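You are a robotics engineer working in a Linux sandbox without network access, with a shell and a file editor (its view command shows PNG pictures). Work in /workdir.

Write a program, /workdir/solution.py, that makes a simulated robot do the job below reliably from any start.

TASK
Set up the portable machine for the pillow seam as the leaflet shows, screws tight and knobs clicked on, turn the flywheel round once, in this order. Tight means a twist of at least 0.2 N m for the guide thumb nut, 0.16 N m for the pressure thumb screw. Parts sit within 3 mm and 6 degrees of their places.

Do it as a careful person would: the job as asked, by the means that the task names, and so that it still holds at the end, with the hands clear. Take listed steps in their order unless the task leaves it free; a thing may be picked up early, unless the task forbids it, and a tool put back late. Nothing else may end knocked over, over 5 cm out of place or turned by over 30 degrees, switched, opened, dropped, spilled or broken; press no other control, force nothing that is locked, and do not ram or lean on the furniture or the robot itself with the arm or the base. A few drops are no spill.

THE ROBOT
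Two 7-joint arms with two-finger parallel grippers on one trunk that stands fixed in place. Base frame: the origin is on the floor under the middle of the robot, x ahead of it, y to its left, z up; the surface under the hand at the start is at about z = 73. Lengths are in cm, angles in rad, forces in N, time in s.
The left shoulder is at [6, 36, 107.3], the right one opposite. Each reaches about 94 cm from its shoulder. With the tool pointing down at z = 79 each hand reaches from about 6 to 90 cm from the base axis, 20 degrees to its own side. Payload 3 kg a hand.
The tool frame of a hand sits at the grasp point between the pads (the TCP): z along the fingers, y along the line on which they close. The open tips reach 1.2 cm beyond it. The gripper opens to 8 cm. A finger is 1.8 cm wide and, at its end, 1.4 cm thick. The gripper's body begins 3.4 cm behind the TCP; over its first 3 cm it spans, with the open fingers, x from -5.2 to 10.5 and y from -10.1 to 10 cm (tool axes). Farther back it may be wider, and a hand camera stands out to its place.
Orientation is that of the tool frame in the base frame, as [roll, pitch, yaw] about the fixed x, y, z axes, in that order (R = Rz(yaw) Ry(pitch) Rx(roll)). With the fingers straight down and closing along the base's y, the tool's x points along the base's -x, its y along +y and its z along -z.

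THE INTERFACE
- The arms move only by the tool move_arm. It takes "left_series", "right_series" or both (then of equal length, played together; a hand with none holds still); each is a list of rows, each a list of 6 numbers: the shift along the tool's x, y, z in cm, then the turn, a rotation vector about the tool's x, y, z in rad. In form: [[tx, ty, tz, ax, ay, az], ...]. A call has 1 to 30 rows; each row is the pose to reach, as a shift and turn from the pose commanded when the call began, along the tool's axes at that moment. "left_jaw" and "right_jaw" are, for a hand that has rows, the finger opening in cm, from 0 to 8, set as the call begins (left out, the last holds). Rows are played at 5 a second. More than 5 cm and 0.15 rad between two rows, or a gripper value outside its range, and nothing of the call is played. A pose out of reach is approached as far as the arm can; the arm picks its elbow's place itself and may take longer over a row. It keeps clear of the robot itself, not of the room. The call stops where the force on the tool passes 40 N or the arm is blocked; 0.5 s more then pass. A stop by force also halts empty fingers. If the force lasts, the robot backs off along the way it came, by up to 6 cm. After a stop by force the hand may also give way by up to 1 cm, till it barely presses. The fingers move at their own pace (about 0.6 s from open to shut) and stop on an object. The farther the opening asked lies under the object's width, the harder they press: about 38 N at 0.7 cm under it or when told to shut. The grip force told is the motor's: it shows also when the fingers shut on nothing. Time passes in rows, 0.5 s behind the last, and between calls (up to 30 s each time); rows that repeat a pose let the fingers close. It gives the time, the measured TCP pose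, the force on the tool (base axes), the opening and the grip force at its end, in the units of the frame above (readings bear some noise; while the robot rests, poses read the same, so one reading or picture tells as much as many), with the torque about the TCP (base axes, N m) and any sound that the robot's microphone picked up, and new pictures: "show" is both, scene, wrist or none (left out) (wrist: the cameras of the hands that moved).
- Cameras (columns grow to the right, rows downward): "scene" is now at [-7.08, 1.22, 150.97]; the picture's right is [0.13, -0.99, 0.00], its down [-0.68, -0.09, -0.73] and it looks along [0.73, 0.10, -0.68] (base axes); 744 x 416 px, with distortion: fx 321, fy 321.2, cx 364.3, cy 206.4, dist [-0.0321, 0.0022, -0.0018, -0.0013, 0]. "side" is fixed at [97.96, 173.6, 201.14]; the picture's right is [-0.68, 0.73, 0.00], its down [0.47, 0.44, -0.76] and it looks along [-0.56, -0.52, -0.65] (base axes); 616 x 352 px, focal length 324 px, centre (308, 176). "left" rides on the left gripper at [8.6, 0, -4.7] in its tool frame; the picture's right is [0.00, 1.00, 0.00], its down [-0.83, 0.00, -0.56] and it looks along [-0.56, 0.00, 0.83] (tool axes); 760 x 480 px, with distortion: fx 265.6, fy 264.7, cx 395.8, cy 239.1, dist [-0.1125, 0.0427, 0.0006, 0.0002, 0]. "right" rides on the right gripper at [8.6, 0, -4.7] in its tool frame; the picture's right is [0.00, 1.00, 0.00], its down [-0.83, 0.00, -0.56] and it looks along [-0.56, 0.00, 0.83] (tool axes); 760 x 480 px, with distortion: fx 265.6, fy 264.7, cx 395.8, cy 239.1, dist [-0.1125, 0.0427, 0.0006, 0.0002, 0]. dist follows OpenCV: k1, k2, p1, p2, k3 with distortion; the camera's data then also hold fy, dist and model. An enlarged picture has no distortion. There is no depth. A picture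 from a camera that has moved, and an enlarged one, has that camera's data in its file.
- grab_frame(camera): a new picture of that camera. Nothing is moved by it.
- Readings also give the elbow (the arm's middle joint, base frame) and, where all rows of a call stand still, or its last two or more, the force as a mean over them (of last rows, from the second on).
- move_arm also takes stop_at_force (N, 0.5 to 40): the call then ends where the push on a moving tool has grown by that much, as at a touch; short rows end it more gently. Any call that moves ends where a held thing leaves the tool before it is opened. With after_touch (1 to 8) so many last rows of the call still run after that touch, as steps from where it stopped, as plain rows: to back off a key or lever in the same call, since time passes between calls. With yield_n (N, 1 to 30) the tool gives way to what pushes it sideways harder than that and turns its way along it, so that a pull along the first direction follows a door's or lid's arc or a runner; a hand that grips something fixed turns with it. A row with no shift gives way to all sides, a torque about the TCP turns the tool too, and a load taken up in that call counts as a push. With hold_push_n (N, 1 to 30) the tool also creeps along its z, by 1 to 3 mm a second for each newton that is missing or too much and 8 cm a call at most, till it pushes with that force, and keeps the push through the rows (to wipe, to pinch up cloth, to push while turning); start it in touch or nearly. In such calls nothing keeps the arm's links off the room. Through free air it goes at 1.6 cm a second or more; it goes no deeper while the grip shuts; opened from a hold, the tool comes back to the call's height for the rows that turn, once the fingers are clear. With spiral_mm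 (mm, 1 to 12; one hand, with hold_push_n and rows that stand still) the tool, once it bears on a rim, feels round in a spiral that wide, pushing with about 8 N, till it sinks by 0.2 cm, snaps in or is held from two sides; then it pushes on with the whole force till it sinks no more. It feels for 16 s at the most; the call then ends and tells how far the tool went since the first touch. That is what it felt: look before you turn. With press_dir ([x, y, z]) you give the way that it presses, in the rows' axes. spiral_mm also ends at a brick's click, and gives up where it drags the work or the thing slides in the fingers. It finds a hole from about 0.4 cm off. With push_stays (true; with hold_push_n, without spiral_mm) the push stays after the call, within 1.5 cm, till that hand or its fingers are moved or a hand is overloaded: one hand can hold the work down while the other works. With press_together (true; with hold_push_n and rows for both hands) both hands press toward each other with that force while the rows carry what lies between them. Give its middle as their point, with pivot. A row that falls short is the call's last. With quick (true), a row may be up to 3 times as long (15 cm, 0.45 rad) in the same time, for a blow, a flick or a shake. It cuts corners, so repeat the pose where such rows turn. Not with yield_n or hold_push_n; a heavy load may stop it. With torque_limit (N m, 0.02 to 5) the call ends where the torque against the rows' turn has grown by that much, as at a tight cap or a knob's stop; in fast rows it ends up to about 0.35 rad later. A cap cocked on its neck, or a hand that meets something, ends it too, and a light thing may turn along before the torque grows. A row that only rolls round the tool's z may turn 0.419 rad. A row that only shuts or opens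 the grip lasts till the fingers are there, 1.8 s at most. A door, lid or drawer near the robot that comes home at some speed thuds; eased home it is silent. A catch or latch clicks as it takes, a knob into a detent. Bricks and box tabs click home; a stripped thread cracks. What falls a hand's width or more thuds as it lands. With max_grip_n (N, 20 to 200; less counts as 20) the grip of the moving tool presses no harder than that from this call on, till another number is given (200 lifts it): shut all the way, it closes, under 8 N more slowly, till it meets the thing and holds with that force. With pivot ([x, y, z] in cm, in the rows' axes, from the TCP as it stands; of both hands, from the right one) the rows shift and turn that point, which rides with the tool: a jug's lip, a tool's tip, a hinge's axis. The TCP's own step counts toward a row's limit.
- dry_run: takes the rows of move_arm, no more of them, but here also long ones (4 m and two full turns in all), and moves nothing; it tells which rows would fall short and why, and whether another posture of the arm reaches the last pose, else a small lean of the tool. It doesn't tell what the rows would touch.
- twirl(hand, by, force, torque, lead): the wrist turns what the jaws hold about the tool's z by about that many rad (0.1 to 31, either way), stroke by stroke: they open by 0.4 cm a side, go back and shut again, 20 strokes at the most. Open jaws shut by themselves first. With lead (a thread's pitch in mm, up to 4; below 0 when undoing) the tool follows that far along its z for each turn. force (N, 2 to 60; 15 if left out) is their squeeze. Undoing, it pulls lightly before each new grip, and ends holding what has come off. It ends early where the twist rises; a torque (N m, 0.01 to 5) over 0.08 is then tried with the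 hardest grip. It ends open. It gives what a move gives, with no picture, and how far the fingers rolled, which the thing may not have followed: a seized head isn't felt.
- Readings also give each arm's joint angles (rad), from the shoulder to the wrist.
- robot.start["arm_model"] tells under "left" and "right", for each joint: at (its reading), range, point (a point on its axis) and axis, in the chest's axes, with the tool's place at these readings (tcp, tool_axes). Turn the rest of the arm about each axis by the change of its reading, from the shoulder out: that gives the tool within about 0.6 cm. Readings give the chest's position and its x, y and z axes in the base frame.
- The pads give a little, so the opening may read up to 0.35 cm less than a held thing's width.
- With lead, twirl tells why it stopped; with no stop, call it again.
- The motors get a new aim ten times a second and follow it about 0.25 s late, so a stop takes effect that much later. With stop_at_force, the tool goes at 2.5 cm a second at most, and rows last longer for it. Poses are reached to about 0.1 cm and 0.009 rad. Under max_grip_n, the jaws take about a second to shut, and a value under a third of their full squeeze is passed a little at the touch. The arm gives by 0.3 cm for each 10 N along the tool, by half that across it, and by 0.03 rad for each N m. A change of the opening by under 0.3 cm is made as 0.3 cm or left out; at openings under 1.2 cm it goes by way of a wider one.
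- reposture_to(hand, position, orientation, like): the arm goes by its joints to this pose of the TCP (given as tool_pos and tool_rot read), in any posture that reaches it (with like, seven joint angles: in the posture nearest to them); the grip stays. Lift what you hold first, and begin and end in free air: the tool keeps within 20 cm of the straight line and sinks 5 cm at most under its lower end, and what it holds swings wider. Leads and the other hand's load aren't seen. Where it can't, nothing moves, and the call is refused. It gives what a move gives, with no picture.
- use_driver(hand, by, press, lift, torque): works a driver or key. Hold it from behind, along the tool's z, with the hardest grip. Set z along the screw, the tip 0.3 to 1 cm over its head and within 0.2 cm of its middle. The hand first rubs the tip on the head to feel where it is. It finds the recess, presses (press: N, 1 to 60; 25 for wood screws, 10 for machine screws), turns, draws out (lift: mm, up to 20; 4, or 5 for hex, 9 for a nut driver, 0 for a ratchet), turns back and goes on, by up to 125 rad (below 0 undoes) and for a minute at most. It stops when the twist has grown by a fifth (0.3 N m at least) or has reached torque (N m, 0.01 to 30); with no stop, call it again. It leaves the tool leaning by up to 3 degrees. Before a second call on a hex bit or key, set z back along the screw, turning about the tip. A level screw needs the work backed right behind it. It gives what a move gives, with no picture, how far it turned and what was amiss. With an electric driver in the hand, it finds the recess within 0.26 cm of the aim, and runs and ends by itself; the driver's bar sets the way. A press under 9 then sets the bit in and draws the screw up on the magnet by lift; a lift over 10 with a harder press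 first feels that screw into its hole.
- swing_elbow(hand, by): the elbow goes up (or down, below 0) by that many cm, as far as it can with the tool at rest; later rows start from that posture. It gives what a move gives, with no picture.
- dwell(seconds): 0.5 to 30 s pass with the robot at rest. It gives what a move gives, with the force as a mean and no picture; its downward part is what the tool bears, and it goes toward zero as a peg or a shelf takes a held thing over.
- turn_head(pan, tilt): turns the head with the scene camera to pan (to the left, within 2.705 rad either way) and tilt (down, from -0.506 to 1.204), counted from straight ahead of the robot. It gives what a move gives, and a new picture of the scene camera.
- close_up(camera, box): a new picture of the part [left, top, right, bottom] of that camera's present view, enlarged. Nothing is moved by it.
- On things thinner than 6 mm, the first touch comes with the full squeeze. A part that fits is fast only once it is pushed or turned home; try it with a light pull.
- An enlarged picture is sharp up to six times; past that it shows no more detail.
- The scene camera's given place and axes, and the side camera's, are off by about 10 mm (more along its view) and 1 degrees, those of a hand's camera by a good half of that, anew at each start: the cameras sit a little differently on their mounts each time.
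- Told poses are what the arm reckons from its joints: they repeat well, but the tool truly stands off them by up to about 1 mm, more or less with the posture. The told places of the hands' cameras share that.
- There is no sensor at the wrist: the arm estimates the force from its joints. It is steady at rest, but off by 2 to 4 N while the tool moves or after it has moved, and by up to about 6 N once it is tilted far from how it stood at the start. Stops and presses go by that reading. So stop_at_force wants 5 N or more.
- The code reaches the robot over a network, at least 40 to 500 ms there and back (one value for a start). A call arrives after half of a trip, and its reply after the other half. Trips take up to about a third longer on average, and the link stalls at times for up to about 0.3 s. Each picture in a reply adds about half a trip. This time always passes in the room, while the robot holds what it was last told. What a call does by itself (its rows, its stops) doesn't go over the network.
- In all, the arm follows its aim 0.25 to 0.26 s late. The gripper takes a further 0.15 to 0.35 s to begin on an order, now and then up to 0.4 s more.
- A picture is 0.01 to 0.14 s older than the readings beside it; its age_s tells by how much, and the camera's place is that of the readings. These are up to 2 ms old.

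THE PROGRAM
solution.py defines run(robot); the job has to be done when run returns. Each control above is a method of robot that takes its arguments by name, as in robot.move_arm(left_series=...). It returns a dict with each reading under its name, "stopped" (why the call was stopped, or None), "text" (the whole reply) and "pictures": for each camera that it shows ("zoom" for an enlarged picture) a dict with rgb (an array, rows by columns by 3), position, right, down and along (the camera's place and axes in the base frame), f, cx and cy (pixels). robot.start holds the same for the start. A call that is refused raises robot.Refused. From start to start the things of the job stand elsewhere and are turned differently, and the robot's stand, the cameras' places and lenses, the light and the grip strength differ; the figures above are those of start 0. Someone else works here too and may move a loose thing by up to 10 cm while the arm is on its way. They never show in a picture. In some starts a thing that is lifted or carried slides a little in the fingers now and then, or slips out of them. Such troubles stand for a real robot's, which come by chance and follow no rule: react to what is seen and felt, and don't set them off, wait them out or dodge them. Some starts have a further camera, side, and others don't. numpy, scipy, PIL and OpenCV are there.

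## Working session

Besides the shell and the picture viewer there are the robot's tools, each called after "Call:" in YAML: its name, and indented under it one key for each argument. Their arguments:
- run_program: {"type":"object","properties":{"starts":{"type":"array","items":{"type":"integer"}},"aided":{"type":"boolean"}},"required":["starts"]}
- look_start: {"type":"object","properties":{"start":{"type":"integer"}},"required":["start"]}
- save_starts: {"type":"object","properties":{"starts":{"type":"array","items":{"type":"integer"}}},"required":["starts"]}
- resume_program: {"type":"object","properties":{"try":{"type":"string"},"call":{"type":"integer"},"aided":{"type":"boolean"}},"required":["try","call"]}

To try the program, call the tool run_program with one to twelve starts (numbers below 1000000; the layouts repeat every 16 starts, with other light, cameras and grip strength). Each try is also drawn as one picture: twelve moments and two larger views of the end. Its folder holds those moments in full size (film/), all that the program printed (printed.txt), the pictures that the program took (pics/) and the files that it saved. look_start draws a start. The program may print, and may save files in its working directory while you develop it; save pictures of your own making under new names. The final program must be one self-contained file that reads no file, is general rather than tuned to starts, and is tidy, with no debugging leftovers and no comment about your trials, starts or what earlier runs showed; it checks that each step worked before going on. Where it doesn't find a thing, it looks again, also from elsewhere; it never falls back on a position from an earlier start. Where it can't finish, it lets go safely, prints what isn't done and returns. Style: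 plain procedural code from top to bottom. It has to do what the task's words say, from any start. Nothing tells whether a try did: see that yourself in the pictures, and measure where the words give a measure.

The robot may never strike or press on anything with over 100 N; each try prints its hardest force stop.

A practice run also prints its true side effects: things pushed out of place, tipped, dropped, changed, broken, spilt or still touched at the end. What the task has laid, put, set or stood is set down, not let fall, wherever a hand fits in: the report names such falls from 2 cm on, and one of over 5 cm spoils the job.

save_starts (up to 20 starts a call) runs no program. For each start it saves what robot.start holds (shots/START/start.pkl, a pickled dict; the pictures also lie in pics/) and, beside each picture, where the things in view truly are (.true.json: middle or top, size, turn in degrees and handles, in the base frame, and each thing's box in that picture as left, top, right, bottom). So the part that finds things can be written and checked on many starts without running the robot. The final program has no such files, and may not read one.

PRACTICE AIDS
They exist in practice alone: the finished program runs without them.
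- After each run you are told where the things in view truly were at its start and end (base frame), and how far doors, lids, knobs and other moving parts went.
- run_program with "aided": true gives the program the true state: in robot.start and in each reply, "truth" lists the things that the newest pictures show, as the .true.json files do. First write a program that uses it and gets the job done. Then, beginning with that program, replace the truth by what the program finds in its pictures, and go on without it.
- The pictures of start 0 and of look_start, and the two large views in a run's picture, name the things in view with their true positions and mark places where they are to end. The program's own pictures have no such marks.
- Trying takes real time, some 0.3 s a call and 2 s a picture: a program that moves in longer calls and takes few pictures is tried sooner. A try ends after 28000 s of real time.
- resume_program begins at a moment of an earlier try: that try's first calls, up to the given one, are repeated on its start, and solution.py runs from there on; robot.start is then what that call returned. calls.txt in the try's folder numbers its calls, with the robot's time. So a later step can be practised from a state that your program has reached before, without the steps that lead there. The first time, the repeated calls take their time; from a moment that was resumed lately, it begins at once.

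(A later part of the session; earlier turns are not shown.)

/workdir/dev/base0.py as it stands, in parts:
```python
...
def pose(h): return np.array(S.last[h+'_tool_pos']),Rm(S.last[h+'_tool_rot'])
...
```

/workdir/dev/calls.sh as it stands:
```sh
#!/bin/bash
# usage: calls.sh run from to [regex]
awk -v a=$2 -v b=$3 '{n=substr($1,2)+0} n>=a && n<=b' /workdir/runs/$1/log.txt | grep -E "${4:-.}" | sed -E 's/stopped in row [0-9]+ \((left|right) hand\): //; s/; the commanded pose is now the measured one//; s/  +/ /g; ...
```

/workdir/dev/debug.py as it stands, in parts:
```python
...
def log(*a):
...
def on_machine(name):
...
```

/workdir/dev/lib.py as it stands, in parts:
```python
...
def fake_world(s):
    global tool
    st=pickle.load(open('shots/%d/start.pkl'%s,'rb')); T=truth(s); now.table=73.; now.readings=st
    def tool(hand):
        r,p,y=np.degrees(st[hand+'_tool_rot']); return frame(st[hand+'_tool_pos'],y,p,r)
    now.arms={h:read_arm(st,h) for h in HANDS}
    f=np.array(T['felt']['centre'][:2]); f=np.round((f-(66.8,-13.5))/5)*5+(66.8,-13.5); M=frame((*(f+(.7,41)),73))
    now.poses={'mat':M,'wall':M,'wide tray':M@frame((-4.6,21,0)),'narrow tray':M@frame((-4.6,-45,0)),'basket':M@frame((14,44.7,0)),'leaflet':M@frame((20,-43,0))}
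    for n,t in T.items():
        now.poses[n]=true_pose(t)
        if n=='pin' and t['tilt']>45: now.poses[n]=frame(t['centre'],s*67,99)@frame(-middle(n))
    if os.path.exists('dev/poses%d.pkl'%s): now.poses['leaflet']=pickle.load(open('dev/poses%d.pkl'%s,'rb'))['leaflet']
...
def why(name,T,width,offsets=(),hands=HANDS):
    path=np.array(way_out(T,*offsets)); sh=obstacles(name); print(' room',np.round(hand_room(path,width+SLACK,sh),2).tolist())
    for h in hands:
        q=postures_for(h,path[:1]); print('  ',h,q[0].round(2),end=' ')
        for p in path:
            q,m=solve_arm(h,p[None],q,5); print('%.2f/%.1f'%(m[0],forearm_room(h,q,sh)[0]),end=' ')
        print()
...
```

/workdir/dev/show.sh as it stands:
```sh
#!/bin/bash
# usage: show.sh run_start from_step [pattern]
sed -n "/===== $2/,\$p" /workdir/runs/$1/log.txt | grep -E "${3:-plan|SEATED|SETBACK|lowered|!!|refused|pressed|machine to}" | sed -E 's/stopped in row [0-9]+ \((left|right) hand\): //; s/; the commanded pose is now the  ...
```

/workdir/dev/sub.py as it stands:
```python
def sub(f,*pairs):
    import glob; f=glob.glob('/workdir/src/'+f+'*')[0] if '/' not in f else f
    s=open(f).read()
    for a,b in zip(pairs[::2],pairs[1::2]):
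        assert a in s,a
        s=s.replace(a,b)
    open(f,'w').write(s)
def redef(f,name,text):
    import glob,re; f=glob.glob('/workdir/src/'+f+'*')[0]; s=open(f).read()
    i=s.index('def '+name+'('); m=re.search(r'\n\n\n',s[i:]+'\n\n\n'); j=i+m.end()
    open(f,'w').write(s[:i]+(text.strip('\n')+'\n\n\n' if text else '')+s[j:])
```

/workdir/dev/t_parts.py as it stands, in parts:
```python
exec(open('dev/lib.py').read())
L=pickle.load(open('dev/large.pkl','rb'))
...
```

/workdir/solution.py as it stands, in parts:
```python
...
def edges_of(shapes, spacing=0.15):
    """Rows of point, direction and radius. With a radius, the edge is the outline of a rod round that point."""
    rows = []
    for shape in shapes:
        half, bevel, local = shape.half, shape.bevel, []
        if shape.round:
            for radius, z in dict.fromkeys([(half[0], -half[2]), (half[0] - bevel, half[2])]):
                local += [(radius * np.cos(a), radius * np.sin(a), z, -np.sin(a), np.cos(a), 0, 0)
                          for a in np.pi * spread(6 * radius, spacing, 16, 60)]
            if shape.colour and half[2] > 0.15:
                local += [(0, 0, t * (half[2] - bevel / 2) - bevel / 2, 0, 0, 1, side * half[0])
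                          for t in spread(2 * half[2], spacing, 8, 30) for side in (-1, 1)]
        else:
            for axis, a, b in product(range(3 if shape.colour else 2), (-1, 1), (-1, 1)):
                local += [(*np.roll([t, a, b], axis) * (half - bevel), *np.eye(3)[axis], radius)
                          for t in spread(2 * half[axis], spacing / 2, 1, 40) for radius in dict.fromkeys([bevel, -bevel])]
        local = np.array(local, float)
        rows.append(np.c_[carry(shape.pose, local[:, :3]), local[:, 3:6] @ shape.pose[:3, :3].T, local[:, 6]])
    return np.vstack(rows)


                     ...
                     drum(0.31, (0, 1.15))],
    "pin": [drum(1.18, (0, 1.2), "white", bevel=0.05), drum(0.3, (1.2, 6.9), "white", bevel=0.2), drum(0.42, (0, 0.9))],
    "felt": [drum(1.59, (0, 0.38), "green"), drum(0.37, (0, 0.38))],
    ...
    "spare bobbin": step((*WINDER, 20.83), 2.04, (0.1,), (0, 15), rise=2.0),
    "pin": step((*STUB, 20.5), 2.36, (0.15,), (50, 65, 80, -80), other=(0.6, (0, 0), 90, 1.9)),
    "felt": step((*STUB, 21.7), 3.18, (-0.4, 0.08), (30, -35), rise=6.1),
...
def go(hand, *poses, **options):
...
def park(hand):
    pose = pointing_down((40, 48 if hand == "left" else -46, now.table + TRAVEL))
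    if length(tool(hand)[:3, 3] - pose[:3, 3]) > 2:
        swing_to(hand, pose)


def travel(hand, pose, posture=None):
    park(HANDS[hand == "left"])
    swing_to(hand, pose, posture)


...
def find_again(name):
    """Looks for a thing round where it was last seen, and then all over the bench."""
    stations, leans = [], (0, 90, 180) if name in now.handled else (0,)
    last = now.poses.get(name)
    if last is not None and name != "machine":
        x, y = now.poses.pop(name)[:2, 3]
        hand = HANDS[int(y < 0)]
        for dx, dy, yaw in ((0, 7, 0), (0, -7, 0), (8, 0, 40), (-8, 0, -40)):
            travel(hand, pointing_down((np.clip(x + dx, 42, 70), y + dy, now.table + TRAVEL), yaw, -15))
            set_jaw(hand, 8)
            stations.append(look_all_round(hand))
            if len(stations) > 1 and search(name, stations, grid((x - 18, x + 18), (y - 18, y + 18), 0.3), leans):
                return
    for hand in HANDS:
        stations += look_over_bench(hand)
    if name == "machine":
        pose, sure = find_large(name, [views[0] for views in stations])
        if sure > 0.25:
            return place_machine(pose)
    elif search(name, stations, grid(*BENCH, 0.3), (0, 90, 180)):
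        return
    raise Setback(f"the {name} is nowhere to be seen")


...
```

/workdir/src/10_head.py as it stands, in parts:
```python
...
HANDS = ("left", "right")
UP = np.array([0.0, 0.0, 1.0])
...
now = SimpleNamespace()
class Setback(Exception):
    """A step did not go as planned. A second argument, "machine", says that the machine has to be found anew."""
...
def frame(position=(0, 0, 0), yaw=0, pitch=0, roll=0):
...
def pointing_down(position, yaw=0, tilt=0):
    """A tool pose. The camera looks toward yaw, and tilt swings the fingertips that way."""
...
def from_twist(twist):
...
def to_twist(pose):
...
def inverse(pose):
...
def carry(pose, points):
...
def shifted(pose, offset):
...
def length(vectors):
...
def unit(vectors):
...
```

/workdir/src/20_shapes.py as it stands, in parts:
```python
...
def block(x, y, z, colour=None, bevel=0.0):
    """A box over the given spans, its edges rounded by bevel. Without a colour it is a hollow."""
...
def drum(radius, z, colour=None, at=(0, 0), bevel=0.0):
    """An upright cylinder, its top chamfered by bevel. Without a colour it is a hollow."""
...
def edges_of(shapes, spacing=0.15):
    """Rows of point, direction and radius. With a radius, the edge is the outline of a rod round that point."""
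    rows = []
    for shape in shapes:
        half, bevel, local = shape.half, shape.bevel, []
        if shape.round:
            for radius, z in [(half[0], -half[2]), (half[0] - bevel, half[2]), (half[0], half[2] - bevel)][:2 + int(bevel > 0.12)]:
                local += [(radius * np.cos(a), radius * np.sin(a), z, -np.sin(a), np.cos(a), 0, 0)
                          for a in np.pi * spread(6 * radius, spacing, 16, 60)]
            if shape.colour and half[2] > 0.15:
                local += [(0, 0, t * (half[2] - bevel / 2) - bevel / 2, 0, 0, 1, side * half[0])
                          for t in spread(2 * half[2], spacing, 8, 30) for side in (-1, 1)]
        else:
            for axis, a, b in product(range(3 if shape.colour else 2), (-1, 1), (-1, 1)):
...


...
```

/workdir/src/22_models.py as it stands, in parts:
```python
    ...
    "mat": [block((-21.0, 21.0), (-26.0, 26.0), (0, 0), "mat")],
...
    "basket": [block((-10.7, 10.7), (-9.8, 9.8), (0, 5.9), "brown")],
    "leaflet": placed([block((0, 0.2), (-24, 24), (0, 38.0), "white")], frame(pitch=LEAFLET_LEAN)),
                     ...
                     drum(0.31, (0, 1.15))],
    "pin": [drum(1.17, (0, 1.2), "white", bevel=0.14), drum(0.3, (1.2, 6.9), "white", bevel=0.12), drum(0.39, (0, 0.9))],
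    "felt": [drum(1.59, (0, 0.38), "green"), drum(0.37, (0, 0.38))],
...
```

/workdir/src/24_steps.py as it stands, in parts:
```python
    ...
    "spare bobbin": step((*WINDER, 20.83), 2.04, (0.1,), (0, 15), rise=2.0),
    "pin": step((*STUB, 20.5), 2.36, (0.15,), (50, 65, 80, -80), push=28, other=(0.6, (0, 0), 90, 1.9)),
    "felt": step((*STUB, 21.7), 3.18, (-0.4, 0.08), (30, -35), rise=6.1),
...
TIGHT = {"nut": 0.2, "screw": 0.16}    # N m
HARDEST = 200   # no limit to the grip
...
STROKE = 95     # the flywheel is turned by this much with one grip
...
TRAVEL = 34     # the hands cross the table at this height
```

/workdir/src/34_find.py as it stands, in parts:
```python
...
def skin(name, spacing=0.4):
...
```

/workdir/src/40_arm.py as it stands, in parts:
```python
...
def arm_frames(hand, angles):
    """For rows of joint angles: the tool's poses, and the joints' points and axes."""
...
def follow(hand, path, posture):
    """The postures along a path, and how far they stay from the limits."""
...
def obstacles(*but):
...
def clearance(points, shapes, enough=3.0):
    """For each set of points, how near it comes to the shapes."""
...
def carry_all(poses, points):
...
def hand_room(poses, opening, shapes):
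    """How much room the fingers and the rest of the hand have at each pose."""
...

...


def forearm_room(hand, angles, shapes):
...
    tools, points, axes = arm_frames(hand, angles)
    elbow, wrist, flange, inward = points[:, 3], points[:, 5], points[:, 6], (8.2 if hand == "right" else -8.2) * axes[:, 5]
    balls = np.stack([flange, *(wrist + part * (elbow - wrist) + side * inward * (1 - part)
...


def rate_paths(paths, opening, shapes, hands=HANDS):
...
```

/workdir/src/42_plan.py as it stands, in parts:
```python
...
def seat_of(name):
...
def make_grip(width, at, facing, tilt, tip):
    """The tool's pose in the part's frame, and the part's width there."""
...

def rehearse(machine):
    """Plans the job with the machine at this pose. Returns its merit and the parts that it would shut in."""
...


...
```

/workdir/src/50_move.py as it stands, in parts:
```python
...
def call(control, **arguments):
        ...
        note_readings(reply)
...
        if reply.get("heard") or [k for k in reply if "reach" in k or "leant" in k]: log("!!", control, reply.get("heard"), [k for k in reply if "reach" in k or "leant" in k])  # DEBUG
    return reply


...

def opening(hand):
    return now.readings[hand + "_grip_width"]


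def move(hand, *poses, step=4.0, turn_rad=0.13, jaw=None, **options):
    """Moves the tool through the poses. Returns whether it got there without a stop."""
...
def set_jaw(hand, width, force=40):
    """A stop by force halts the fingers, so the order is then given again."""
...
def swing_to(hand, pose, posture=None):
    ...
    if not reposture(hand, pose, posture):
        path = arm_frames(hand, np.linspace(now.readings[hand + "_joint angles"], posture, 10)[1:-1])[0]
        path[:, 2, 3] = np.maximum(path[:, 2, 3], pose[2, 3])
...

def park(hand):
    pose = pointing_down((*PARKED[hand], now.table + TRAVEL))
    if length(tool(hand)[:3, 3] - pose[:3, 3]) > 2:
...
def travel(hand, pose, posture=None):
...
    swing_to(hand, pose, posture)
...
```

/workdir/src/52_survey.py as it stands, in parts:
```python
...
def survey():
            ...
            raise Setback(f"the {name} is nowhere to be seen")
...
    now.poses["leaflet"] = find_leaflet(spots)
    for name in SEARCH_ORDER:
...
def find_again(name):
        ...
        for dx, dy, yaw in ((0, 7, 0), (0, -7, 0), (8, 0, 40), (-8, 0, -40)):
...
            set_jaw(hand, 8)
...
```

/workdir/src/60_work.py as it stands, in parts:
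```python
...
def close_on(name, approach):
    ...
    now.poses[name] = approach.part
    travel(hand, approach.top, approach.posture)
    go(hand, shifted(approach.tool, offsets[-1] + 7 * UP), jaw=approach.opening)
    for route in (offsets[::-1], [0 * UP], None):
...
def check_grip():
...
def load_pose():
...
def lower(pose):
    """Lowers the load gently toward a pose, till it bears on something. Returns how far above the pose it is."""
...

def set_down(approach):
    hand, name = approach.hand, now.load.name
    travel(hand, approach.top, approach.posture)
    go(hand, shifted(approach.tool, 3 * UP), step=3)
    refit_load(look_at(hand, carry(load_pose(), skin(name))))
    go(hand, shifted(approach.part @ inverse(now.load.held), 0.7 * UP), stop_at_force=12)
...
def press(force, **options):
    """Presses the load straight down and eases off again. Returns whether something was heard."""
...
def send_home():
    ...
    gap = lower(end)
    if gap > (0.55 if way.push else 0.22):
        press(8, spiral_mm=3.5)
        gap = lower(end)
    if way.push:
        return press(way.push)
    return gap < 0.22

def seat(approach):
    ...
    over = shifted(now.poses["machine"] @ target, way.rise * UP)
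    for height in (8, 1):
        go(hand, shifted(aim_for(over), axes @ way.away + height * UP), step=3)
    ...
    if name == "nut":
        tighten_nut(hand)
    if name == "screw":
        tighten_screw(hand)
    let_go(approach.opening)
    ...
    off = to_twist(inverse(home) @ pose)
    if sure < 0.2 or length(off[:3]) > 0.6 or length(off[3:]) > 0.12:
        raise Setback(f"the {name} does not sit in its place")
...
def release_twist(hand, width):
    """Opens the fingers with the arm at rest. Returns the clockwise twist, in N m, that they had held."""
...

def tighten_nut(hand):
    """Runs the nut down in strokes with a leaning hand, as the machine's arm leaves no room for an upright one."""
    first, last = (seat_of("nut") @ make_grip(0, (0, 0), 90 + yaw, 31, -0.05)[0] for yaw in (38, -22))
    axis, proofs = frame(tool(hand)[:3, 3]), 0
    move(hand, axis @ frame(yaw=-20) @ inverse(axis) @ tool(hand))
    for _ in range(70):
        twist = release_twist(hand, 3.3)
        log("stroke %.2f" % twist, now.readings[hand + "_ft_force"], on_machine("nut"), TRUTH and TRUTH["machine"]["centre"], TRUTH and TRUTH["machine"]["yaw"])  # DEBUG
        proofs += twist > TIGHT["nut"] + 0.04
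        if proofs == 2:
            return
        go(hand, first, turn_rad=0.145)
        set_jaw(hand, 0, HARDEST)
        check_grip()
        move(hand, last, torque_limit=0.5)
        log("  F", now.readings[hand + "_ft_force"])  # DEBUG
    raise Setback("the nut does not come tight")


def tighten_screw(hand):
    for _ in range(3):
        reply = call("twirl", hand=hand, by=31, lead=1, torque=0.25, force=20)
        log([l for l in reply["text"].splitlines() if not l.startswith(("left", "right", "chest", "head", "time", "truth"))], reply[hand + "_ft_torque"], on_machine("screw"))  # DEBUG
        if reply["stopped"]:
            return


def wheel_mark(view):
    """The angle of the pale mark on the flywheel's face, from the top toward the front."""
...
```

```bash
cd /workdir && cat > /tmp/e1.py <<'EOF'
exec(open('dev/sub.py').read())
sub('20', '''dict.fromkeys([(half[0], -half[2]), (half[0] - bevel, half[2])]):''',
 '''[(half[0], -half[2]), (half[0] - bevel, half[2]), (half[0], half[2] - bevel)][:2 + int(bevel > 0.12)]:''')
sub('22', '''[drum(1.18, (0, 1.2), "white", bevel=0.05), drum(0.3, (1.2, 6.9), "white", bevel=0.2), drum(0.42, (0, 0.9))]''',
 '''[drum(1.17, (0, 1.2), "white", bevel=0.14), drum(0.3, (1.2, 6.9), "white", bevel=0.12), drum(0.39, (0, 0.9))]''',
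 '''    "basket":''','''    "wall": [block((-90, 90), (-90, -80.5), (0, 150), "white")],    # in the mat's frame
    "basket":''')
sub('24','''TRAVEL = 34 ''','''PARKED = {"left": (32, 64), "right": (36, -34)}    # where a hand waits while the other works
TRAVEL = 34 ''', '''(50, 65, 80, -80), other''','''(50, 65, 80, -80), push=28, other''')
redef('40','forearm_room','''
def other(hand):
    return HANDS[hand == "left"]


def forearm_room(hand, angles, shapes):
    """How far the arm stays from the shapes, the table and the other hand in each posture."""
    tools, points, axes = arm_frames(hand, angles)
    elbow, wrist, flange, inward = points[:, 3], points[:, 5], points[:, 6], (8.2 if hand == "right" else -8.2) * axes[:, 5]
    balls = np.stack([flange, *(wrist + part * (elbow - wrist) + side * inward * (1 - part)
                                for part in (0, 0.15, 0.3, 0.5, 0.75, 1) for side in (0, 1))], 1)
    apart = length(np.hstack([balls[..., :2], tools[:, None, :2, 3]]) - PARKED[other(hand)]).min(1) - 18
    return np.min([clearance(balls, shapes, 10.0), balls[..., 2].min(1) - now.table, apart], 0) - 5.5
''')
sub('50','''pointing_down((40, 48 if hand == "left" else -46, now.table + TRAVEL))''','''pointing_down((*PARKED[hand], now.table + TRAVEL))''','''park(HANDS[hand == "left"])''','''park(other(hand))''',
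'''        if reply.get("heard") or''','''        if control != "move_arm" and reply.get("stopped"): log("!! stop", control, reply["stopped"][:90])  # DEBUG
        if reply.get("heard") or''')
sub('52','''    now.poses["leaflet"] =''','''    now.poses["wall"] = now.poses["mat"]
    now.poses["leaflet"] =''',
'''            travel(hand, pointing_down((np.clip(x + dx, 42, 70), y + dy, now.table + TRAVEL), yaw, -15))''',
'''            station = np.clip(x + dx, 42, 70), max(y + dy, now.poses["mat"][1, 3] - 64), now.table + TRAVEL
            travel(hand, pointing_down(station, yaw, -15))''')
sub('dev/lib.py',"now.poses={'mat':M,","now.poses={'mat':M,'wall':M,")
EOF
python3 /tmp/e1.py; sed -n '655,700p' runs/029_start105/calls.txt | cut -c1-140; for r in runs/029_*; do echo $r; grep -E "left the tool|thud" $r/log.txt | cut -c1-140; done; grep -lE "left the tool|thud" runs/02[78]*/log.txt
```

```text
655 1404.9 s move_arm
656 1405.3 s close_up
657 1409.5 s move_arm
658 1409.8 s close_up
659 1413.1 s move_arm
660 1413.4 s close_up
661 1415.3 s move_arm
662 1416.7 s move_arm
663 1418.1 s move_arm
664 1420.3 s move_arm
665 1422.5 s move_arm
666 1422.8 s close_up
667 1425.6 s move_arm
668 1427.8 s move_arm
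669 1429.8 s move_arm
670 1431.3 s reposture_to
671 1433.7 s move_arm
672 1435.0 s dwell
673 1435.3 s grab_frame
674 1435.8 s close_up
675 1436.2 s close_up
676 1436.7 s close_up
677 1437.2 s close_up
678 1439.5 s reposture_to
679 1441.3 s move_arm
680 1442.7 s dwell
681 1443.0 s grab_frame
682 1443.4 s close_up
683 1443.9 s close_up
684 1444.3 s close_up
685 1444.8 s close_up
686 1450.8 s reposture_to
687 1454.0 s move_arm
688 1454.3 s close_up
689 1458.5 s move_arm
690 1458.8 s close_up
691 1462.1 s move_arm
692 1462.4 s close_up
693 1465.6 s move_arm
694 1467.8 s move_arm
695 1468.1 s close_up
696 1471.7 s move_arm
697 1473.9 s reposture_to
698 1475.3 s move_arm
699 1475.7 s close_up
700 1477.8 s move_arm
runs/029_start100
[352 685s] stopped row 5 (right hand): the held thing left the tool; [-2.3, 1.0, 0.3] short by [ 0.04 -0.03  0.05]
[386 742s] !! move_arm thud []
[386 742s] stopped row 11 (right hand): the held thing left the tool [-0.8, -1.9, 0.0] short by [-0.12  0.14  0.44]
runs/029_start105
[667 1426s] !! move_arm thud []
[667 1426s] stopped row 10 (left hand): the held thing left the tool; [0.9, 2.5, 1.8] short by [0.01 0.01 3.39]
[824 1908s] !! move_arm thud []
[824 1908s] stopped row 9 (right hand): the held thing left the tool; [-1.1, 0.7, 0.7] short by [-0.1   0.02 -5.6 ]
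[825 1910s] !! move_arm thud []
runs/029_start109
runs/029_start96
runs/029_start97
runs/029_start99
```

```bash
cd /workdir && dev/calls.sh 029_start100 325 420 | head -50; grep -hE "in hand" runs/029_start{96,97,99,100,105}/log.txt | awk '{a=$5;b=$6; if (b>a+0.1) print}' | cut -c1-130 | head -20; dev/calls.sh 029_start105 655 668
```

```text
[325 626s] seen 0.74 [-0.01 0.02 0.05] ERR [0.02 -0.11 -0.02] tilt 0/0
[329 634s] gripped 2.75 2.72
[331 636s] in hand 0.58 0.70 [0.11 -0.07 0.93] ERR [-0.05 -0.01 0.06] tilt 1/0
[335 646s] in hand 0.68 0.73 [-0. 0. -0.01] ERR [-0.01 -0.03 0.06] tilt 1/0
[337 652s] stopped row 7 (left hand): the force on the tool changed [-2.0, 0.0, 0.4] short by [-0.03 0. -0.22]
[337 652s] lowered [-0.08 0.05 0.07] [-2.0, 0.0, 0.4] ERR [-0.08 -0.05 0.08] tilt 0/1
[338 654s] plan guide r(51,16) y45 t22 m7.9 r(65,15) y0 t22 m4.3 True
[343 666s] seen 0.72 [0.02 0.13 0.05] ERR [0.02 0.03 0.06] tilt 0/0
[345 671s] seen 0.65 [0.01 0.01 -0.02] ERR [0.03 0.05 0.04] tilt 0/0
[347 675s] seen 0.79 [-0. -0. 0.] ERR [0.02 0.05 0.04] tilt 0/0
[351 684s] gripped 4.33 4.45
[352 685s] stopped row 5 (right hand): the held thing left the tool; [-2.3, 1.0, 0.3] short by [0.04 -0.03 0.05]
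[352 685s] SETBACK the right hand met something on its way
[371 706s] found guide 0.87 ERR [0.05 0.01 -0.02] tilt 0/0
[371 706s] plan guide r(51,16) y46 t22 m7.9 r(65,15) y0 t22 m4.3 True
[375 717s] seen 0.73 [-0.02 0.07 0.09] ERR [0.03 0.08 0.06] tilt 0/0
[377 723s] seen 0.69 [0. 0.02 -0.02] ERR [0.04 0.1 0.04] tilt 0/0
[379 727s] seen 0.78 [-0.01 -0. 0.01] ERR [0.03 0.1 0.05] tilt 0/0
[383 736s] gripped 4.33 4.45
[385 738s] in hand 0.83 0.84 [0.01 0.02 -0.07] ERR [-0. 0.14 0.05] tilt 1/1
[386 742s] !! move_arm thud []
[386 742s] stopped row 11 (right hand): the held thing left the tool [-0.8, -1.9, 0.0] short by [-0.12 0.14 0.44]
[386 742s] SETBACK the right hand met something on its way
[404 762s] found guide 0.81 ERR [-0.1 -0.04 0.01] tilt 180/178
[404 762s] SETBACK no hand can bring the guide to its place
[420 776s] found guide 0.80 ERR [-0.06 -0.07 0.18] tilt 180/178
[420 776s] SETBACK no hand can bring the guide to its place
[248 404s] in hand 0.56 0.74 [ 0.14 -0.06  0.7 ] ERR [ 0.06 -0.24  0.09] tilt 1/0
[301 504s] in hand 0.63 0.76 [-0.05  0.08  5.63] ERR [ 0.14 -0.06  0.04] tilt 31/25
[548 1053s] in hand 0.77 0.93 [ 0.25 -0.13  1.09] ERR [-0.06 -0.11  0.12] tilt 0/0
[614 1157s] in hand 0.73 0.86 [ 0.19 -0.11 -0.11] ERR [-0.23  0.07  0.25] tilt 0/0
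[642 1208s] in hand 0.70 0.88 [ 0.22 -0.12  0.99] ERR [-0.08 -0.1   0.19] tilt 1/0
[826 1678s] in hand 0.44 0.80 [ 0.27 -0.07 -8.92] ERR [-0.04 -0.16 -0.04] tilt 12/9
[83 121s] in hand 0.78 0.90 [ 0.23 -0.1   0.29] ERR [-0.25  0.05  0.14] tilt 1/0
[331 636s] in hand 0.58 0.70 [ 0.11 -0.07  0.93] ERR [-0.05 -0.01  0.06] tilt 1/0
[248 466s] in hand 0.59 0.71 [ 0.21 -0.07  1.29] ERR [-0.08  0.01  0.04] tilt 1/1
[555 1203s] in hand 0.54 0.85 [-0.29 -0.03 -0.46] ERR [ 0.05 -0.14  0.22] tilt 1/0
[703 1481s] in hand 0.83 0.93 [ 0.   -0.   -0.03] ERR [-0.14 -0.03 -0.01] tilt 0/0
[656 1405s] seen 0.72 [-0.29 -0.05 0.09] ERR [-0.19 0.05 0.1] tilt 0/0
[658 1410s] seen 0.72 [0.02 -0.01 -0.05] ERR [-0.17 0.05 0.05] tilt 0/0
[660 1413s] seen 0.73 [0. 0.01 0.] ERR [-0.17 0.05 0.05] tilt 0/0
[664 1420s] gripped 2.47 2.56
[666 1422s] in hand 0.88 0.68 [0. 0.02 -0.15] ERR [-0.24 -0.06 0.03] tilt 0/0
[667 1426s] !! move_arm thud []
[667 1426s] stopped row 10 (left hand): the held thing left the tool; [0.9, 2.5, 1.8] short by [0.01 0.01 3.39]
[667 1426s] SETBACK the left hand met something on its way
```

```bash
cd /workdir && cat > /tmp/e2.py <<'EOF'
exec(open('dev/sub.py').read())
redef('60','tighten_nut','''
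def tighten_nut(hand):
    """Runs the nut down in strokes with a leaning hand, as the machine's arm leaves no room for an upright one.

    Once the nut resists, the strokes get shorter, for a deeper and steeper grip.
    """
    axis, proofs = frame(tool(hand)[:3, 3]), 0
    move(hand, axis @ frame(yaw=-20) @ inverse(axis) @ tool(hand))
    for _ in range(70):
        twist = release_twist(hand, 3.3)
        log("stroke %.2f" % twist, now.readings[hand + "_ft_force"], on_machine("nut"), TRUTH and TRUTH["machine"]["centre"], TRUTH and TRUTH["machine"]["yaw"])  # DEBUG
        proofs += twist > TIGHT["nut"] + 0.08
        if proofs == 2:
            return
        yaws, tilt, tip, pace = ((20, -15), 21, -0.3, 0.06) if twist > 0.1 else ((38, -22), 31, -0.05, 0.13)
        first, last = (seat_of("nut") @ make_grip(0, (0, 0), 90 + yaw, tilt, tip)[0] for yaw in yaws)
        go(hand, first, turn_rad=0.145)
        set_jaw(hand, 0, HARDEST)
        check_grip()
        move(hand, last, turn_rad=pace, torque_limit=0.42)
        log("  F", now.readings[hand + "_ft_force"])  # DEBUG
    raise Setback("the nut does not come tight")
''')
redef('60','tighten_screw','''
def tighten_screw(hand):
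    for _ in range(6):
        reply = call("twirl", hand=hand, by=31, lead=1, torque=TIGHT["screw"] + 0.09, force=20)
        log([l for l in reply["text"].splitlines() if not l.startswith(("left", "right", "chest", "head", "time", "truth"))], reply[hand + "_ft_torque"], on_machine("screw"))  # DEBUG
        if "torque" in (reply["stopped"] or ""):
            return
    raise Setback("the screw does not come tight")
''')
sub('42','''def rehearse(machine):''','''def low_route(way_in):
    """Tool poses that carry the load low over the bench to where a way in begins. None if the arm can't follow."""
    load, first, last, shapes = now.load, tool(now.load.hand), way_in[0], obstacles()
    body, least = carry(load.held, skin(load.name)), to_twist(last @ inverse(first)) * (0, 0, 0, 1, 1, 1)
    for level, turn in product(range(7, TRAVEL, 3), (least, least - 2 * np.pi * unit(least))):
        start, end = (pose[:3, 3] + max(now.table + level - carry(pose, body)[:, 2].min(), 0) * UP for pose in (first, last))
        parts = np.linspace(0, 1, int(max(length(end - start) / 2.5, length(turn) / 0.12)) + 2)
        path = np.array([from_twist(part * turn) @ first for part in parts])
        path[:, :3, 3] = np.linspace(start, end, len(path))
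        room = np.min([clearance(carry_all(path, body), shapes), *hand_room(path, load.opening, shapes)], 0)
        if room.min() >= np.clip(room[[0, -1]].min() - 0.05, 0.1, 1.8):
            postures, margin = follow(load.hand, [*path, *way_in], joints(load.hand))
            if margin > 0.15 and forearm_room(load.hand, postures, shapes).min() > 1:
                return path
    return None


def rehearse(machine):''')
sub('50','''def opening(hand):''','''def joints(hand):
    return np.array(now.readings[hand + "_joint angles"])


def opening(hand):''','''np.linspace(now.readings[hand + "_joint angles"], posture, 10)''','''np.linspace(joints(hand), posture, 10)''')
sub('60','''def set_down(approach):
    hand, name = approach.hand, now.load.name
    travel(hand, approach.top, approach.posture)
    go(hand, shifted(approach.tool, 3 * UP), step=3)
''','''def carry_to(approach, height):
    """Carries the load to this height over the approach's way in, keeping it low if the arm's posture allows."""
    offsets = (0 * UP, *approach.offsets)
    way_in = [shifted(approach.tool, offset) for offset in (offsets[-1] + height * UP, *offsets[::-1])]
    route = low_route(way_in)
    log("route", None if route is None else (route[[0, -1], 2, 3] - now.table, len(route)))  # DEBUG
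    if route is None:
        travel(approach.hand, approach.top, approach.posture)
    else:
        go(approach.hand, *route, step=2.6)
    go(approach.hand, way_in[0], step=3)
    log("posture", joints(approach.hand), follow(approach.hand, way_in[:1] * 3, approach.posture)[0][-1])  # DEBUG


def set_down(approach):
    hand, name = approach.hand, now.load.name
    carry_to(approach, 3)
''','''    travel(hand, approach.top, approach.posture)
    over = shifted(''','''    carry_to(approach, 7)
    over = shifted(''','for height in (8, 1):','for height in (7, 1):','length(off[3:]) > 0.12','length(off[3:]) > 0.18')
sub('60','''    if gap > (0.55 if way.push else 0.22):
        press(8, spiral_mm=3.5)
        gap = lower(end)
    if way.push:
        return press(way.push)
    return gap < 0.22''','''    if gap > (0.55 if way.push else 0.22):
        press(8, spiral_mm=3.5)
        gap = lower(end)
    if way.push:
        return press(way.push) or "knob" not in now.load.name and load_pose()[2, 3] - end[2, 3] < 0.4
    return gap < 0.22''')
EOF
python3 /tmp/e2.py && python3 dev/build.py --state runs/029_start96/state_nut.pkl
```

```text
resume at call 287
```

Call:
resume_program:
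  try: "029_start96"
  call: 287
  aided: true

```text
start 96: the program ran to its end; ended at 2034 s after 719 calls; force stops 2, the hardest at 65 N; side effects: none; picture: runs/030_start96/film.png
truly, at the start (base frame, cm): portable machine middle [62.8, 28.0, 84.2], turned 1.0 degrees; bobbin case middle [51.8, 43.0, 74.4], turned -90.0 degrees; wound bobbin middle [56.5, 50.5, 74.3], turned 9.0 degrees; throat plate middle [61.3, 43.5, 74.7], turned -90.0 degrees; bobbin cover middle [51.8, 54.7, 74.5], turned -90.0 degrees; half-inch edge guide middle [72.6, 44.0, 74.3], turned -90.0 degrees; bed extension middle [69.2, 54.0, 75.6], turned -90.0 degrees; spool felt middle [66.8, -13.5, 74.7], turned -90.0 degrees; top spool middle [53.0, -24.0, 75.9], turned 144.0 degrees; spare bobbin middle [55.4, -19.2, 74.3], turned -5.0 degrees; guide thumb nut middle [46.4, 42.5, 74.0], turned 92.0 degrees; pressure thumb screw middle [83.4, -21.5, 73.8], turned 113.0 degrees; tension knob middle [65.7, -2.1, 73.8], turned 170.0 degrees; width knob middle [75.5, -16.6, 74.5], turned -126.0 degrees; spool holder pin middle [63.4, -22.5, 74.5], turned -148.0 degrees; spool cap middle [52.3, -14.9, 74.3], turned 59.0 degrees
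truly, at the end (base frame, cm): portable machine middle [76.4, 16.2, 84.2], turned -89.0 degrees; bobbin case middle [73.0, 25.6, 77.5], turned -51.0 degrees; throat plate middle [74.8, 25.6, 78.4], turned -89.0 degrees; bobbin cover middle [73.0, 25.5, 79.0], turned -87.0 degrees; half-inch edge guide middle [73.7, 21.1, 78.8], turned -92.0 degrees; bed extension middle [76.3, 31.9, 76.3], turned -90.0 degrees; spool felt middle [78.4, 7.9, 94.8], turned -77.0 degrees; top spool middle [78.5, 7.9, 97.2], turned -171.0 degrees; spare bobbin middle [78.6, 1.5, 94.4], turned -139.0 degrees; guide thumb nut middle [71.5, 19.4, 79.9], turned -120.0 degrees; pressure thumb screw middle [78.2, 26.1, 94.4], turned 160.0 degrees; tension knob middle [78.3, 20.3, 94.3], turned 153.0 degrees; width knob middle [78.4, 14.3, 94.3], turned -62.0 degrees; spool holder pin middle [78.5, 7.9, 97.0], turned 148.0 degrees; spool cap middle [78.5, 7.9, 100.2], turned 105.0 degrees; flywheel middle [78.6, -3.0, 89.8], turned to 368.2 degrees (shut 0.0, open 360.0)
truly, parts that move: flywheel turns from 0 (shut) to 360 (open) degrees: 368.2 at the start, 368.2 to 368.2 on the way, 368.2 at the end
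nut: the left hand met something on its way
nut: the nut is not where it was
spool: the spool is not where it was
cap: the cap is not where it was
The machine is set up and its flywheel turned round once.
```

```bash
cd /workdir && dev/calls.sh 030_start96 287 400 "plan|route|posture|stopped|SETBACK|!!|found|seen|lowered|pressed" | head -40;  grep stroke runs/030_start96/log.txt | tail -7 | cut -c1-130; W=150 dev/show.sh 030_start96 extension "plan|SEATED|SETBACK|!!|refused|route|posture|wheel|turned" 
```

```text
[288 481s] plan nut l(46,42) y-169 t4 m2.8 l(71,19) y-0 t28 m7.0 True
[292 490s] seen 0.87 [0.01 0.04 0.03] ERR [0.04 -0.19 0.06] tilt 26/26
[294 494s] seen 0.87 [0.05 0.05 0.09] ERR [0.09 -0.15 0.15] tilt 26/26
[295 497s] stopped row 3 (left hand): the force on the tool changed [-2.1, -0.4, 3.0] short by [0.09 -0.28 -0.11]
[295 497s] SETBACK the left hand met something on its way
[313 515s] found nut 0.77 ERR [-0.24 -0.2 -0.07] tilt 0/26
[313 515s] plan nut l(46,42) y180 t28 m5.9 l(71,19) y-0 t28 m7.0 True
[316 524s] seen 0.55 [-0.14 -0.01 0.08] ERR [-0.38 -0.21 0.01] tilt 0/26
[318 528s] seen 0.50 [-0.1 -0.1 -0.04] ERR [-0.48 -0.31 -0.03] tilt 0/26
[320 531s] seen 0.23 [-0.18 0. -0.27] ERR [-0.66 -0.31 -0.3] tilt 0/26
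[320 531s] SETBACK the nut is not where it was
[338 549s] found nut 0.85 ERR [-0.13 -0.32 -0.12] tilt 12/26
[338 549s] plan nut l(46,42) y179 t19 m4.9 l(71,19) y-0 t28 m7.0 True
[341 557s] seen 0.86 [0.19 0.15 0.04] ERR [-0.09 -0.22 -0.12] tilt 23/26
[343 561s] seen 0.76 [0.05 0.01 0.07] ERR [-0.04 -0.23 -0.05] tilt 23/26
[345 564s] seen 0.92 [0.1 0.08 0.12] ERR [0.06 -0.16 0.08] tilt 23/26
[351 572s] route (array([8.73, 17.69]), 27)
[353 580s] posture [1.01 0.47 -0.66 2.21 0.59 0.13 -0.11] [0.74 0.4 -0.45 2.24 0.04 0.07 0.32]
[364 594s] stopped row 5 (left hand): the force on the tool changed [-1.4, 0.8, 1.0] short by [0.03 0.02 -1.22]
[364 594s] lowered [-0.11 -0.05 1.07] [-1.4, 0.8, 1.0] ERR [-0.12 -0.2 0.18] tilt 2/8
[365 597s] stopped row 10 (left hand): it sank and bears again, or i [-0.6, 1.2, 1.5] short by [0.1 0.03 0.66]
[365 597s] pressed 8 [-0.2 -0.08 0.41] [-0.6, 1.2, 1.5] : it sank and bears again, [' [-0.11, -0.01, -0.63]', '2, the hardest at 65 N']
[366 598s] stopped row 4 (left hand): the force on the tool changed [-0.6, 1.5, 1.7] short by [0.01 -0.01 -0.54]
[366 598s] lowered [-0.21 -0.07 0.39] [-0.6, 1.5, 1.7] ERR [-0.12 -0.22 0.1] tilt 1/11
[371 604s] stopped row 5 (left hand): the force on the tool changed [-1.5, -0.5, -0.3] short by [0. 0. -1.31]
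[371 604s] lowered [0.11 0.02 1.16] [-1.5, -0.5, -0.3] ERR [-0.08 -0.24 0.06] tilt 0/6
[372 608s] stopped row 10 (left hand): it sank and bears again, or i [0.3, -2.1, 1.6] short by [0.27 0.08 0.89]
[372 608s] pressed 8 [-0.13 -0.07 0.27] [0.3, -2.1, 1.6] : it sank and bears again, [' [-0.29, -0.06, -0.89]', '2, the hardest at 65 N']
[373 610s] stopped row 5 (left hand): the force on the tool changed [-0.3, -0.9, 2.4] short by [0.01 0.01 -0.42]
[373 610s] lowered [-0.13 -0.08 0.27] [-0.3, -0.9, 2.4] ERR [-0.05 -0.23 0.07] tilt 1/5
[378 617s] stopped row 10 (left hand): the force on the tool changed [1.6, 0.3, 1.2] short by [0.03 0.04 -0.49]
[378 617s] lowered [-0.15 -0.06 0.34] [1.6, 0.3, 1.2] ERR [-0.05 -0.2 0.14] tilt 0/6
[379 624s] stopped row 10 (left hand): it sank and bears again, or i [2.0, 1.5, 0.8] short by [0.08 0. 0.12]
[379 624s] pressed 8 [-0.22 -0.06 0.23] [2.0, 1.5, 0.8] : it sank and bears again, ['h: [-0.07, 0.0, -0.09]', '2, the hardest at 65 N']
[380 625s] lowered [-0.21 -0.06 0.22] [0.6, 1.7, 6.1] ERR [-0.02 -0.21 0.12] tilt 1/0
[534 998s] stroke 0.27 [0.0, -0.5, 1.3] [-0.01 -0.   -0.6 ] yaw -30 tilt 0 [76.5, 16.2, 84.2] -89.0
[538 1004s] stroke -0.23 [1.0, 0.1, 0.6] [-0.01 -0.   -0.6 ] yaw -30 tilt 0 [76.5, 16.2, 84.2] -89.0
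[542 1013s] stroke 0.00 [-0.9, -1.1, 0.3] [-0.01 -0.   -0.6 ] yaw -30 tilt 0 [76.5, 16.2, 84.2] -89.0
[546 1021s] stroke 0.29 [-0.8, 1.2, 1.2] [-0.01 -0.   -0.6 ] yaw -31 tilt 0 [76.5, 16.2, 84.2] -89.0
[713 1398s] ['stops so far: 2, the hardest at 65 N', 'fingers rolled: 19.199', 'strokes: 7'] [-0.03, -0.09, -0.01] [-0.12 -0.03 -0
[714 1464s] ['stops so far: 2, the hardest at 65 N', 'fingers rolled: 15.708', 'strokes: 6'] [-0.14, -0.14, 0.06] [-0.12 -0.03 -0.
[715 1490s] ['stops so far: 2, the hardest at 65 N', 'fingers rolled: 2.356', 'strokes: 3', 'stopped: the twist at the wrist rose 
[552 1030s] plan extension l(67,54) y-0 t28 m7.3 l(74,32) y1 t28 m3.4 True
[562 1050s] route (array([11.43, 16.96]), 10)
[564 1055s] posture [0.07 0.41 -0.05 2.2 -0.09 0.06 0.14] [0.15 0.41 -0.1 2.2 0.07 0.05 0.01]
[580 1079s] SEATED extension 0.96 [-0.03 0.08 -0. 0.17 -0. -0.43] true [-0.1 0.07 -0.09] yaw -1 tilt 0
[581 1082s] plan width knob r(75,-17) y-0 t-0 m7.8 r(52,9) y46 t0 m8.3 False
[595 1111s] route (array([17.48, 17.48]), 15)
[597 1118s] posture [0.58 0.74 0.2 1.81 -0.25 0.61 0.14] [0.77 0.73 0.01 1.82 -0.01 0.6 -0.02]
[601 1125s] plan width knob l(52,9) y-29 t0 m8.3 l(78,14) y-14 t-0 m7.4 True
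[616 1155s] route (array([8.42, 30.]), 15)
[618 1161s] posture [0.33 0.75 -0.06 1.05 0.04 1.34 0.02] [0.3 0.75 -0.01 1.06 0.01 1.33 0.04]
[629 1177s] !! move_arm snap []
[635 1185s] SEATED width knob 0.92 [0.03 0.01 0.11 1. -0.12 -0.] true [-0.06 0.07 -0.] yaw 27 tilt 0
[636 1187s] plan tension knob l(66,-2) y0 t0 m6.8 l(78,20) y-14 t-0 m7.4 True
[647 1206s] route (array([17.51, 29.97]), 13)
[649 1212s] posture [0.23 0.68 -0.03 1.18 0.02 1.29 -0.04] [0.23 0.68 -0.02 1.18 0.01 1.28 -0.04]
[659 1226s] !! move_arm snap []
[665 1234s] SEATED tension knob 0.90 [0.05 -0.02 0.15 0.75 0.06 0.] true [-0.07 0.07 -0.] yaw 242 tilt 0
[666 1237s] plan screw r(83,-22) y15 t-0 m7.8 r(52,9) y46 t0 m8.3 False
[679 1262s] route (array([17.59, 17.58]), 19)
[681 1270s] posture [0.61 0.73 0.17 1.82 -0.21 0.61 0.11] [0.77 0.72 0.01 1.82 -0.01 0.6 -0.02]
[685 1276s] plan screw l(52,9) y-29 t0 m8.3 l(78,26) y-14 t-0 m8.3 True
[697 1300s] route (array([8.48, 30.63]), 17)
[699 1306s] posture [0.21 0.63 -0.1 1.25 0.07 1.27 -0.14] [0.13 0.62 0.02 1.25 -0.01 1.27 -0.1]
[715 1490s] !! stop twirl the twist at the wrist rose to the torque asked for
[720 1498s] SEATED screw 0.85 [0.41 0.02 0.14 -0.25 -0.39 -0.] true [-0.12 -0.03 -0.9] yaw 249 tilt 0
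[721 1501s] plan spare bobbin r(55,-19) y-150 t15 m6.2 r(79,2) y76 t15 m4.4 True
[735 1528s] route None
[738 1538s] posture [0.41 1. 0.07 0.64 0.15 1.33 -0.92] [0.38 1.02 0.14 0.62 0.08 1.34 -0.89]
[754 1559s] SEATED spare bobbin 0.84 [-0.01 0.07 -0.07 0.26 -0.01 0.] true [0.16 0.04 -0.] yaw -50 tilt 0
[754 1559s] plan pin r(65,-24) y-30 t19 m4.9 r(78,8) y-179 t-80 m3.5 True
[767 1581s] route (array([8.81, 29.74]), 31)
[770 1591s] posture [1.15 0.92 -0.84 1.35 -1.66 0.3 -0.72] [1.21 0.99 -0.98 1.35 -1.54 0.23 -0.73]
[784 1614s] !! move_arm snap []
[790 1621s] SEATED pin 0.78 [0.16 -0.06 -0.08 -1.22 -2.1 0.] true [0.03 -0.05 0.15] yaw 244 tilt 2
[791 1623s] plan felt l(67,-14) y-45 t30 m7.5 l(78,8) y-29 t30 m5.6 True
[805 1650s] route None
[808 1657s] posture [0.26 0.47 0.12 1.55 0.03 0.61 -0.17] [0.26 0.47 0.12 1.56 0.03 0.6 -0.17]
[826 1698s] SEATED felt 0.85 [0.02 0.19 -0.21 -0.9 0.64 -0.] true [0.03 -0.05 -0.09] yaw 15 tilt 0
[826 1698s] plan spool r(53,-24) y15 t-0 m8.3 r(49,9) y45 t0 m8.3 False
[830 1709s] SETBACK the spool is not where it was
[847 1721s] plan spool r(53,-23) y15 t0 m8.3 r(49,9) y45 t0 m8.3 False
[857 1740s] route (array([11.12, 11.12]), 15)
[859 1745s] posture [0.65 0.63 0.16 1.93 -0.17 0.6 0.14] [0.8 0.62 0.01 1.93 -0.01 0.59 0.03]
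[863 1752s] plan spool l(49,9) y-30 t0 m8.3 l(78,8) y-15 t-0 m6.7 True
[878 1779s] route None
[881 1788s] !! move_arm None ['left hand out of reach, approached as far as the arm can']
[881 1788s] posture [0.38 1.03 -0.02 0.4 0.02 1.72 0.11] [0.37 0.97 -0.01 0.5 0.01 1.73 0.1]
[882 1789s] !! move_arm None ['left hand out of reach, approached as far as the arm can']
[897 1813s] !! move_arm None ['left hand out of reach, approached as far as the arm can']
[898 1813s] SEATED spool 0.93 [-0.16 0.01 0.02 0.16 0.99 -0.] true [0.14 0.05 -0.07] yaw -78 tilt 1
[898 1813s] plan cap l(52,-15) y-75 t15 m6.8 l(79,8) y-14 t15 m7.2 True
[905 1826s] SETBACK the cap is not where it was
[924 1849s] plan cap r(53,-20) y15 t0 m8.3 r(52,9) y46 t0 m8.3 False
[934 1868s] route (array([8.43, 8.42]), 13)
[936 1873s] posture [0.65 0.73 0.13 1.81 -0.15 0.6 0.07] [0.77 0.73 0.01 1.82 -0.01 0.6 -0.02]
[940 1880s] plan cap l(52,9) y-29 t0 m8.3 l(79,8) y-14 t-0 m6.8 True
[952 1904s] route None
[955 1912s] !! move_arm None ['left hand out of reach, approached as far as the arm can']
[955 1912s] posture [0.38 1. -0.02 0.5 0.02 1.65 0.12] [0.38 0.84 -0.01 0.9 0.01 1.58 0.13]
[956 1913s] !! move_arm None ['left hand out of reach, approached as far as the arm can']
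[967 1941s] !! move_arm snap []
[972 1948s] !! move_arm None ['left hand out of reach, approached as far as the arm can']
[973 1948s] SEATED cap 0.89 [-0.15 0.02 0.22 -1.52 -0.03 0.] true [0.04 0.15 0.09] yaw 194 tilt 1
[973 1948s] ===== flywheel
[982 1974s] wheel 2 0 [-1.3, 3.6, 1.6] [-0.01, 0.03, 0.09]
[984 1981s] turned 6.14 [2.2, 4.7, 3.1] [0.18, 0.06, -0.11]
[987 1987s] wheel 90 88 [-2.6, 4.8, 2.8] [0.04, 0.06, -0.06]
[989 1994s] turned 6.18 [-1.4, 3.1, 1.7] [0.01, 0.2, 0.09]
[992 1999s] wheel 186 184 [-1.6, 3.8, 2.7] [-0.07, 0.17, -0.07]
[994 2006s] turned 6.18 [-3.0, 3.3, 2.2] [-0.17, 0.0, 0.13]
[997 2012s] wheel 290 288 [-2.2, 2.9, 1.2] [0.08, 0.06, -0.31]
[999 2018s] turned 6.14 [-2.3, 3.6, 1.6] [0.02, 0.06, -0.2]
[1002 2024s] wheel 12 370 [-0.1, 3.4, 2.4] [-0.08, 0.09, 0.08]
```

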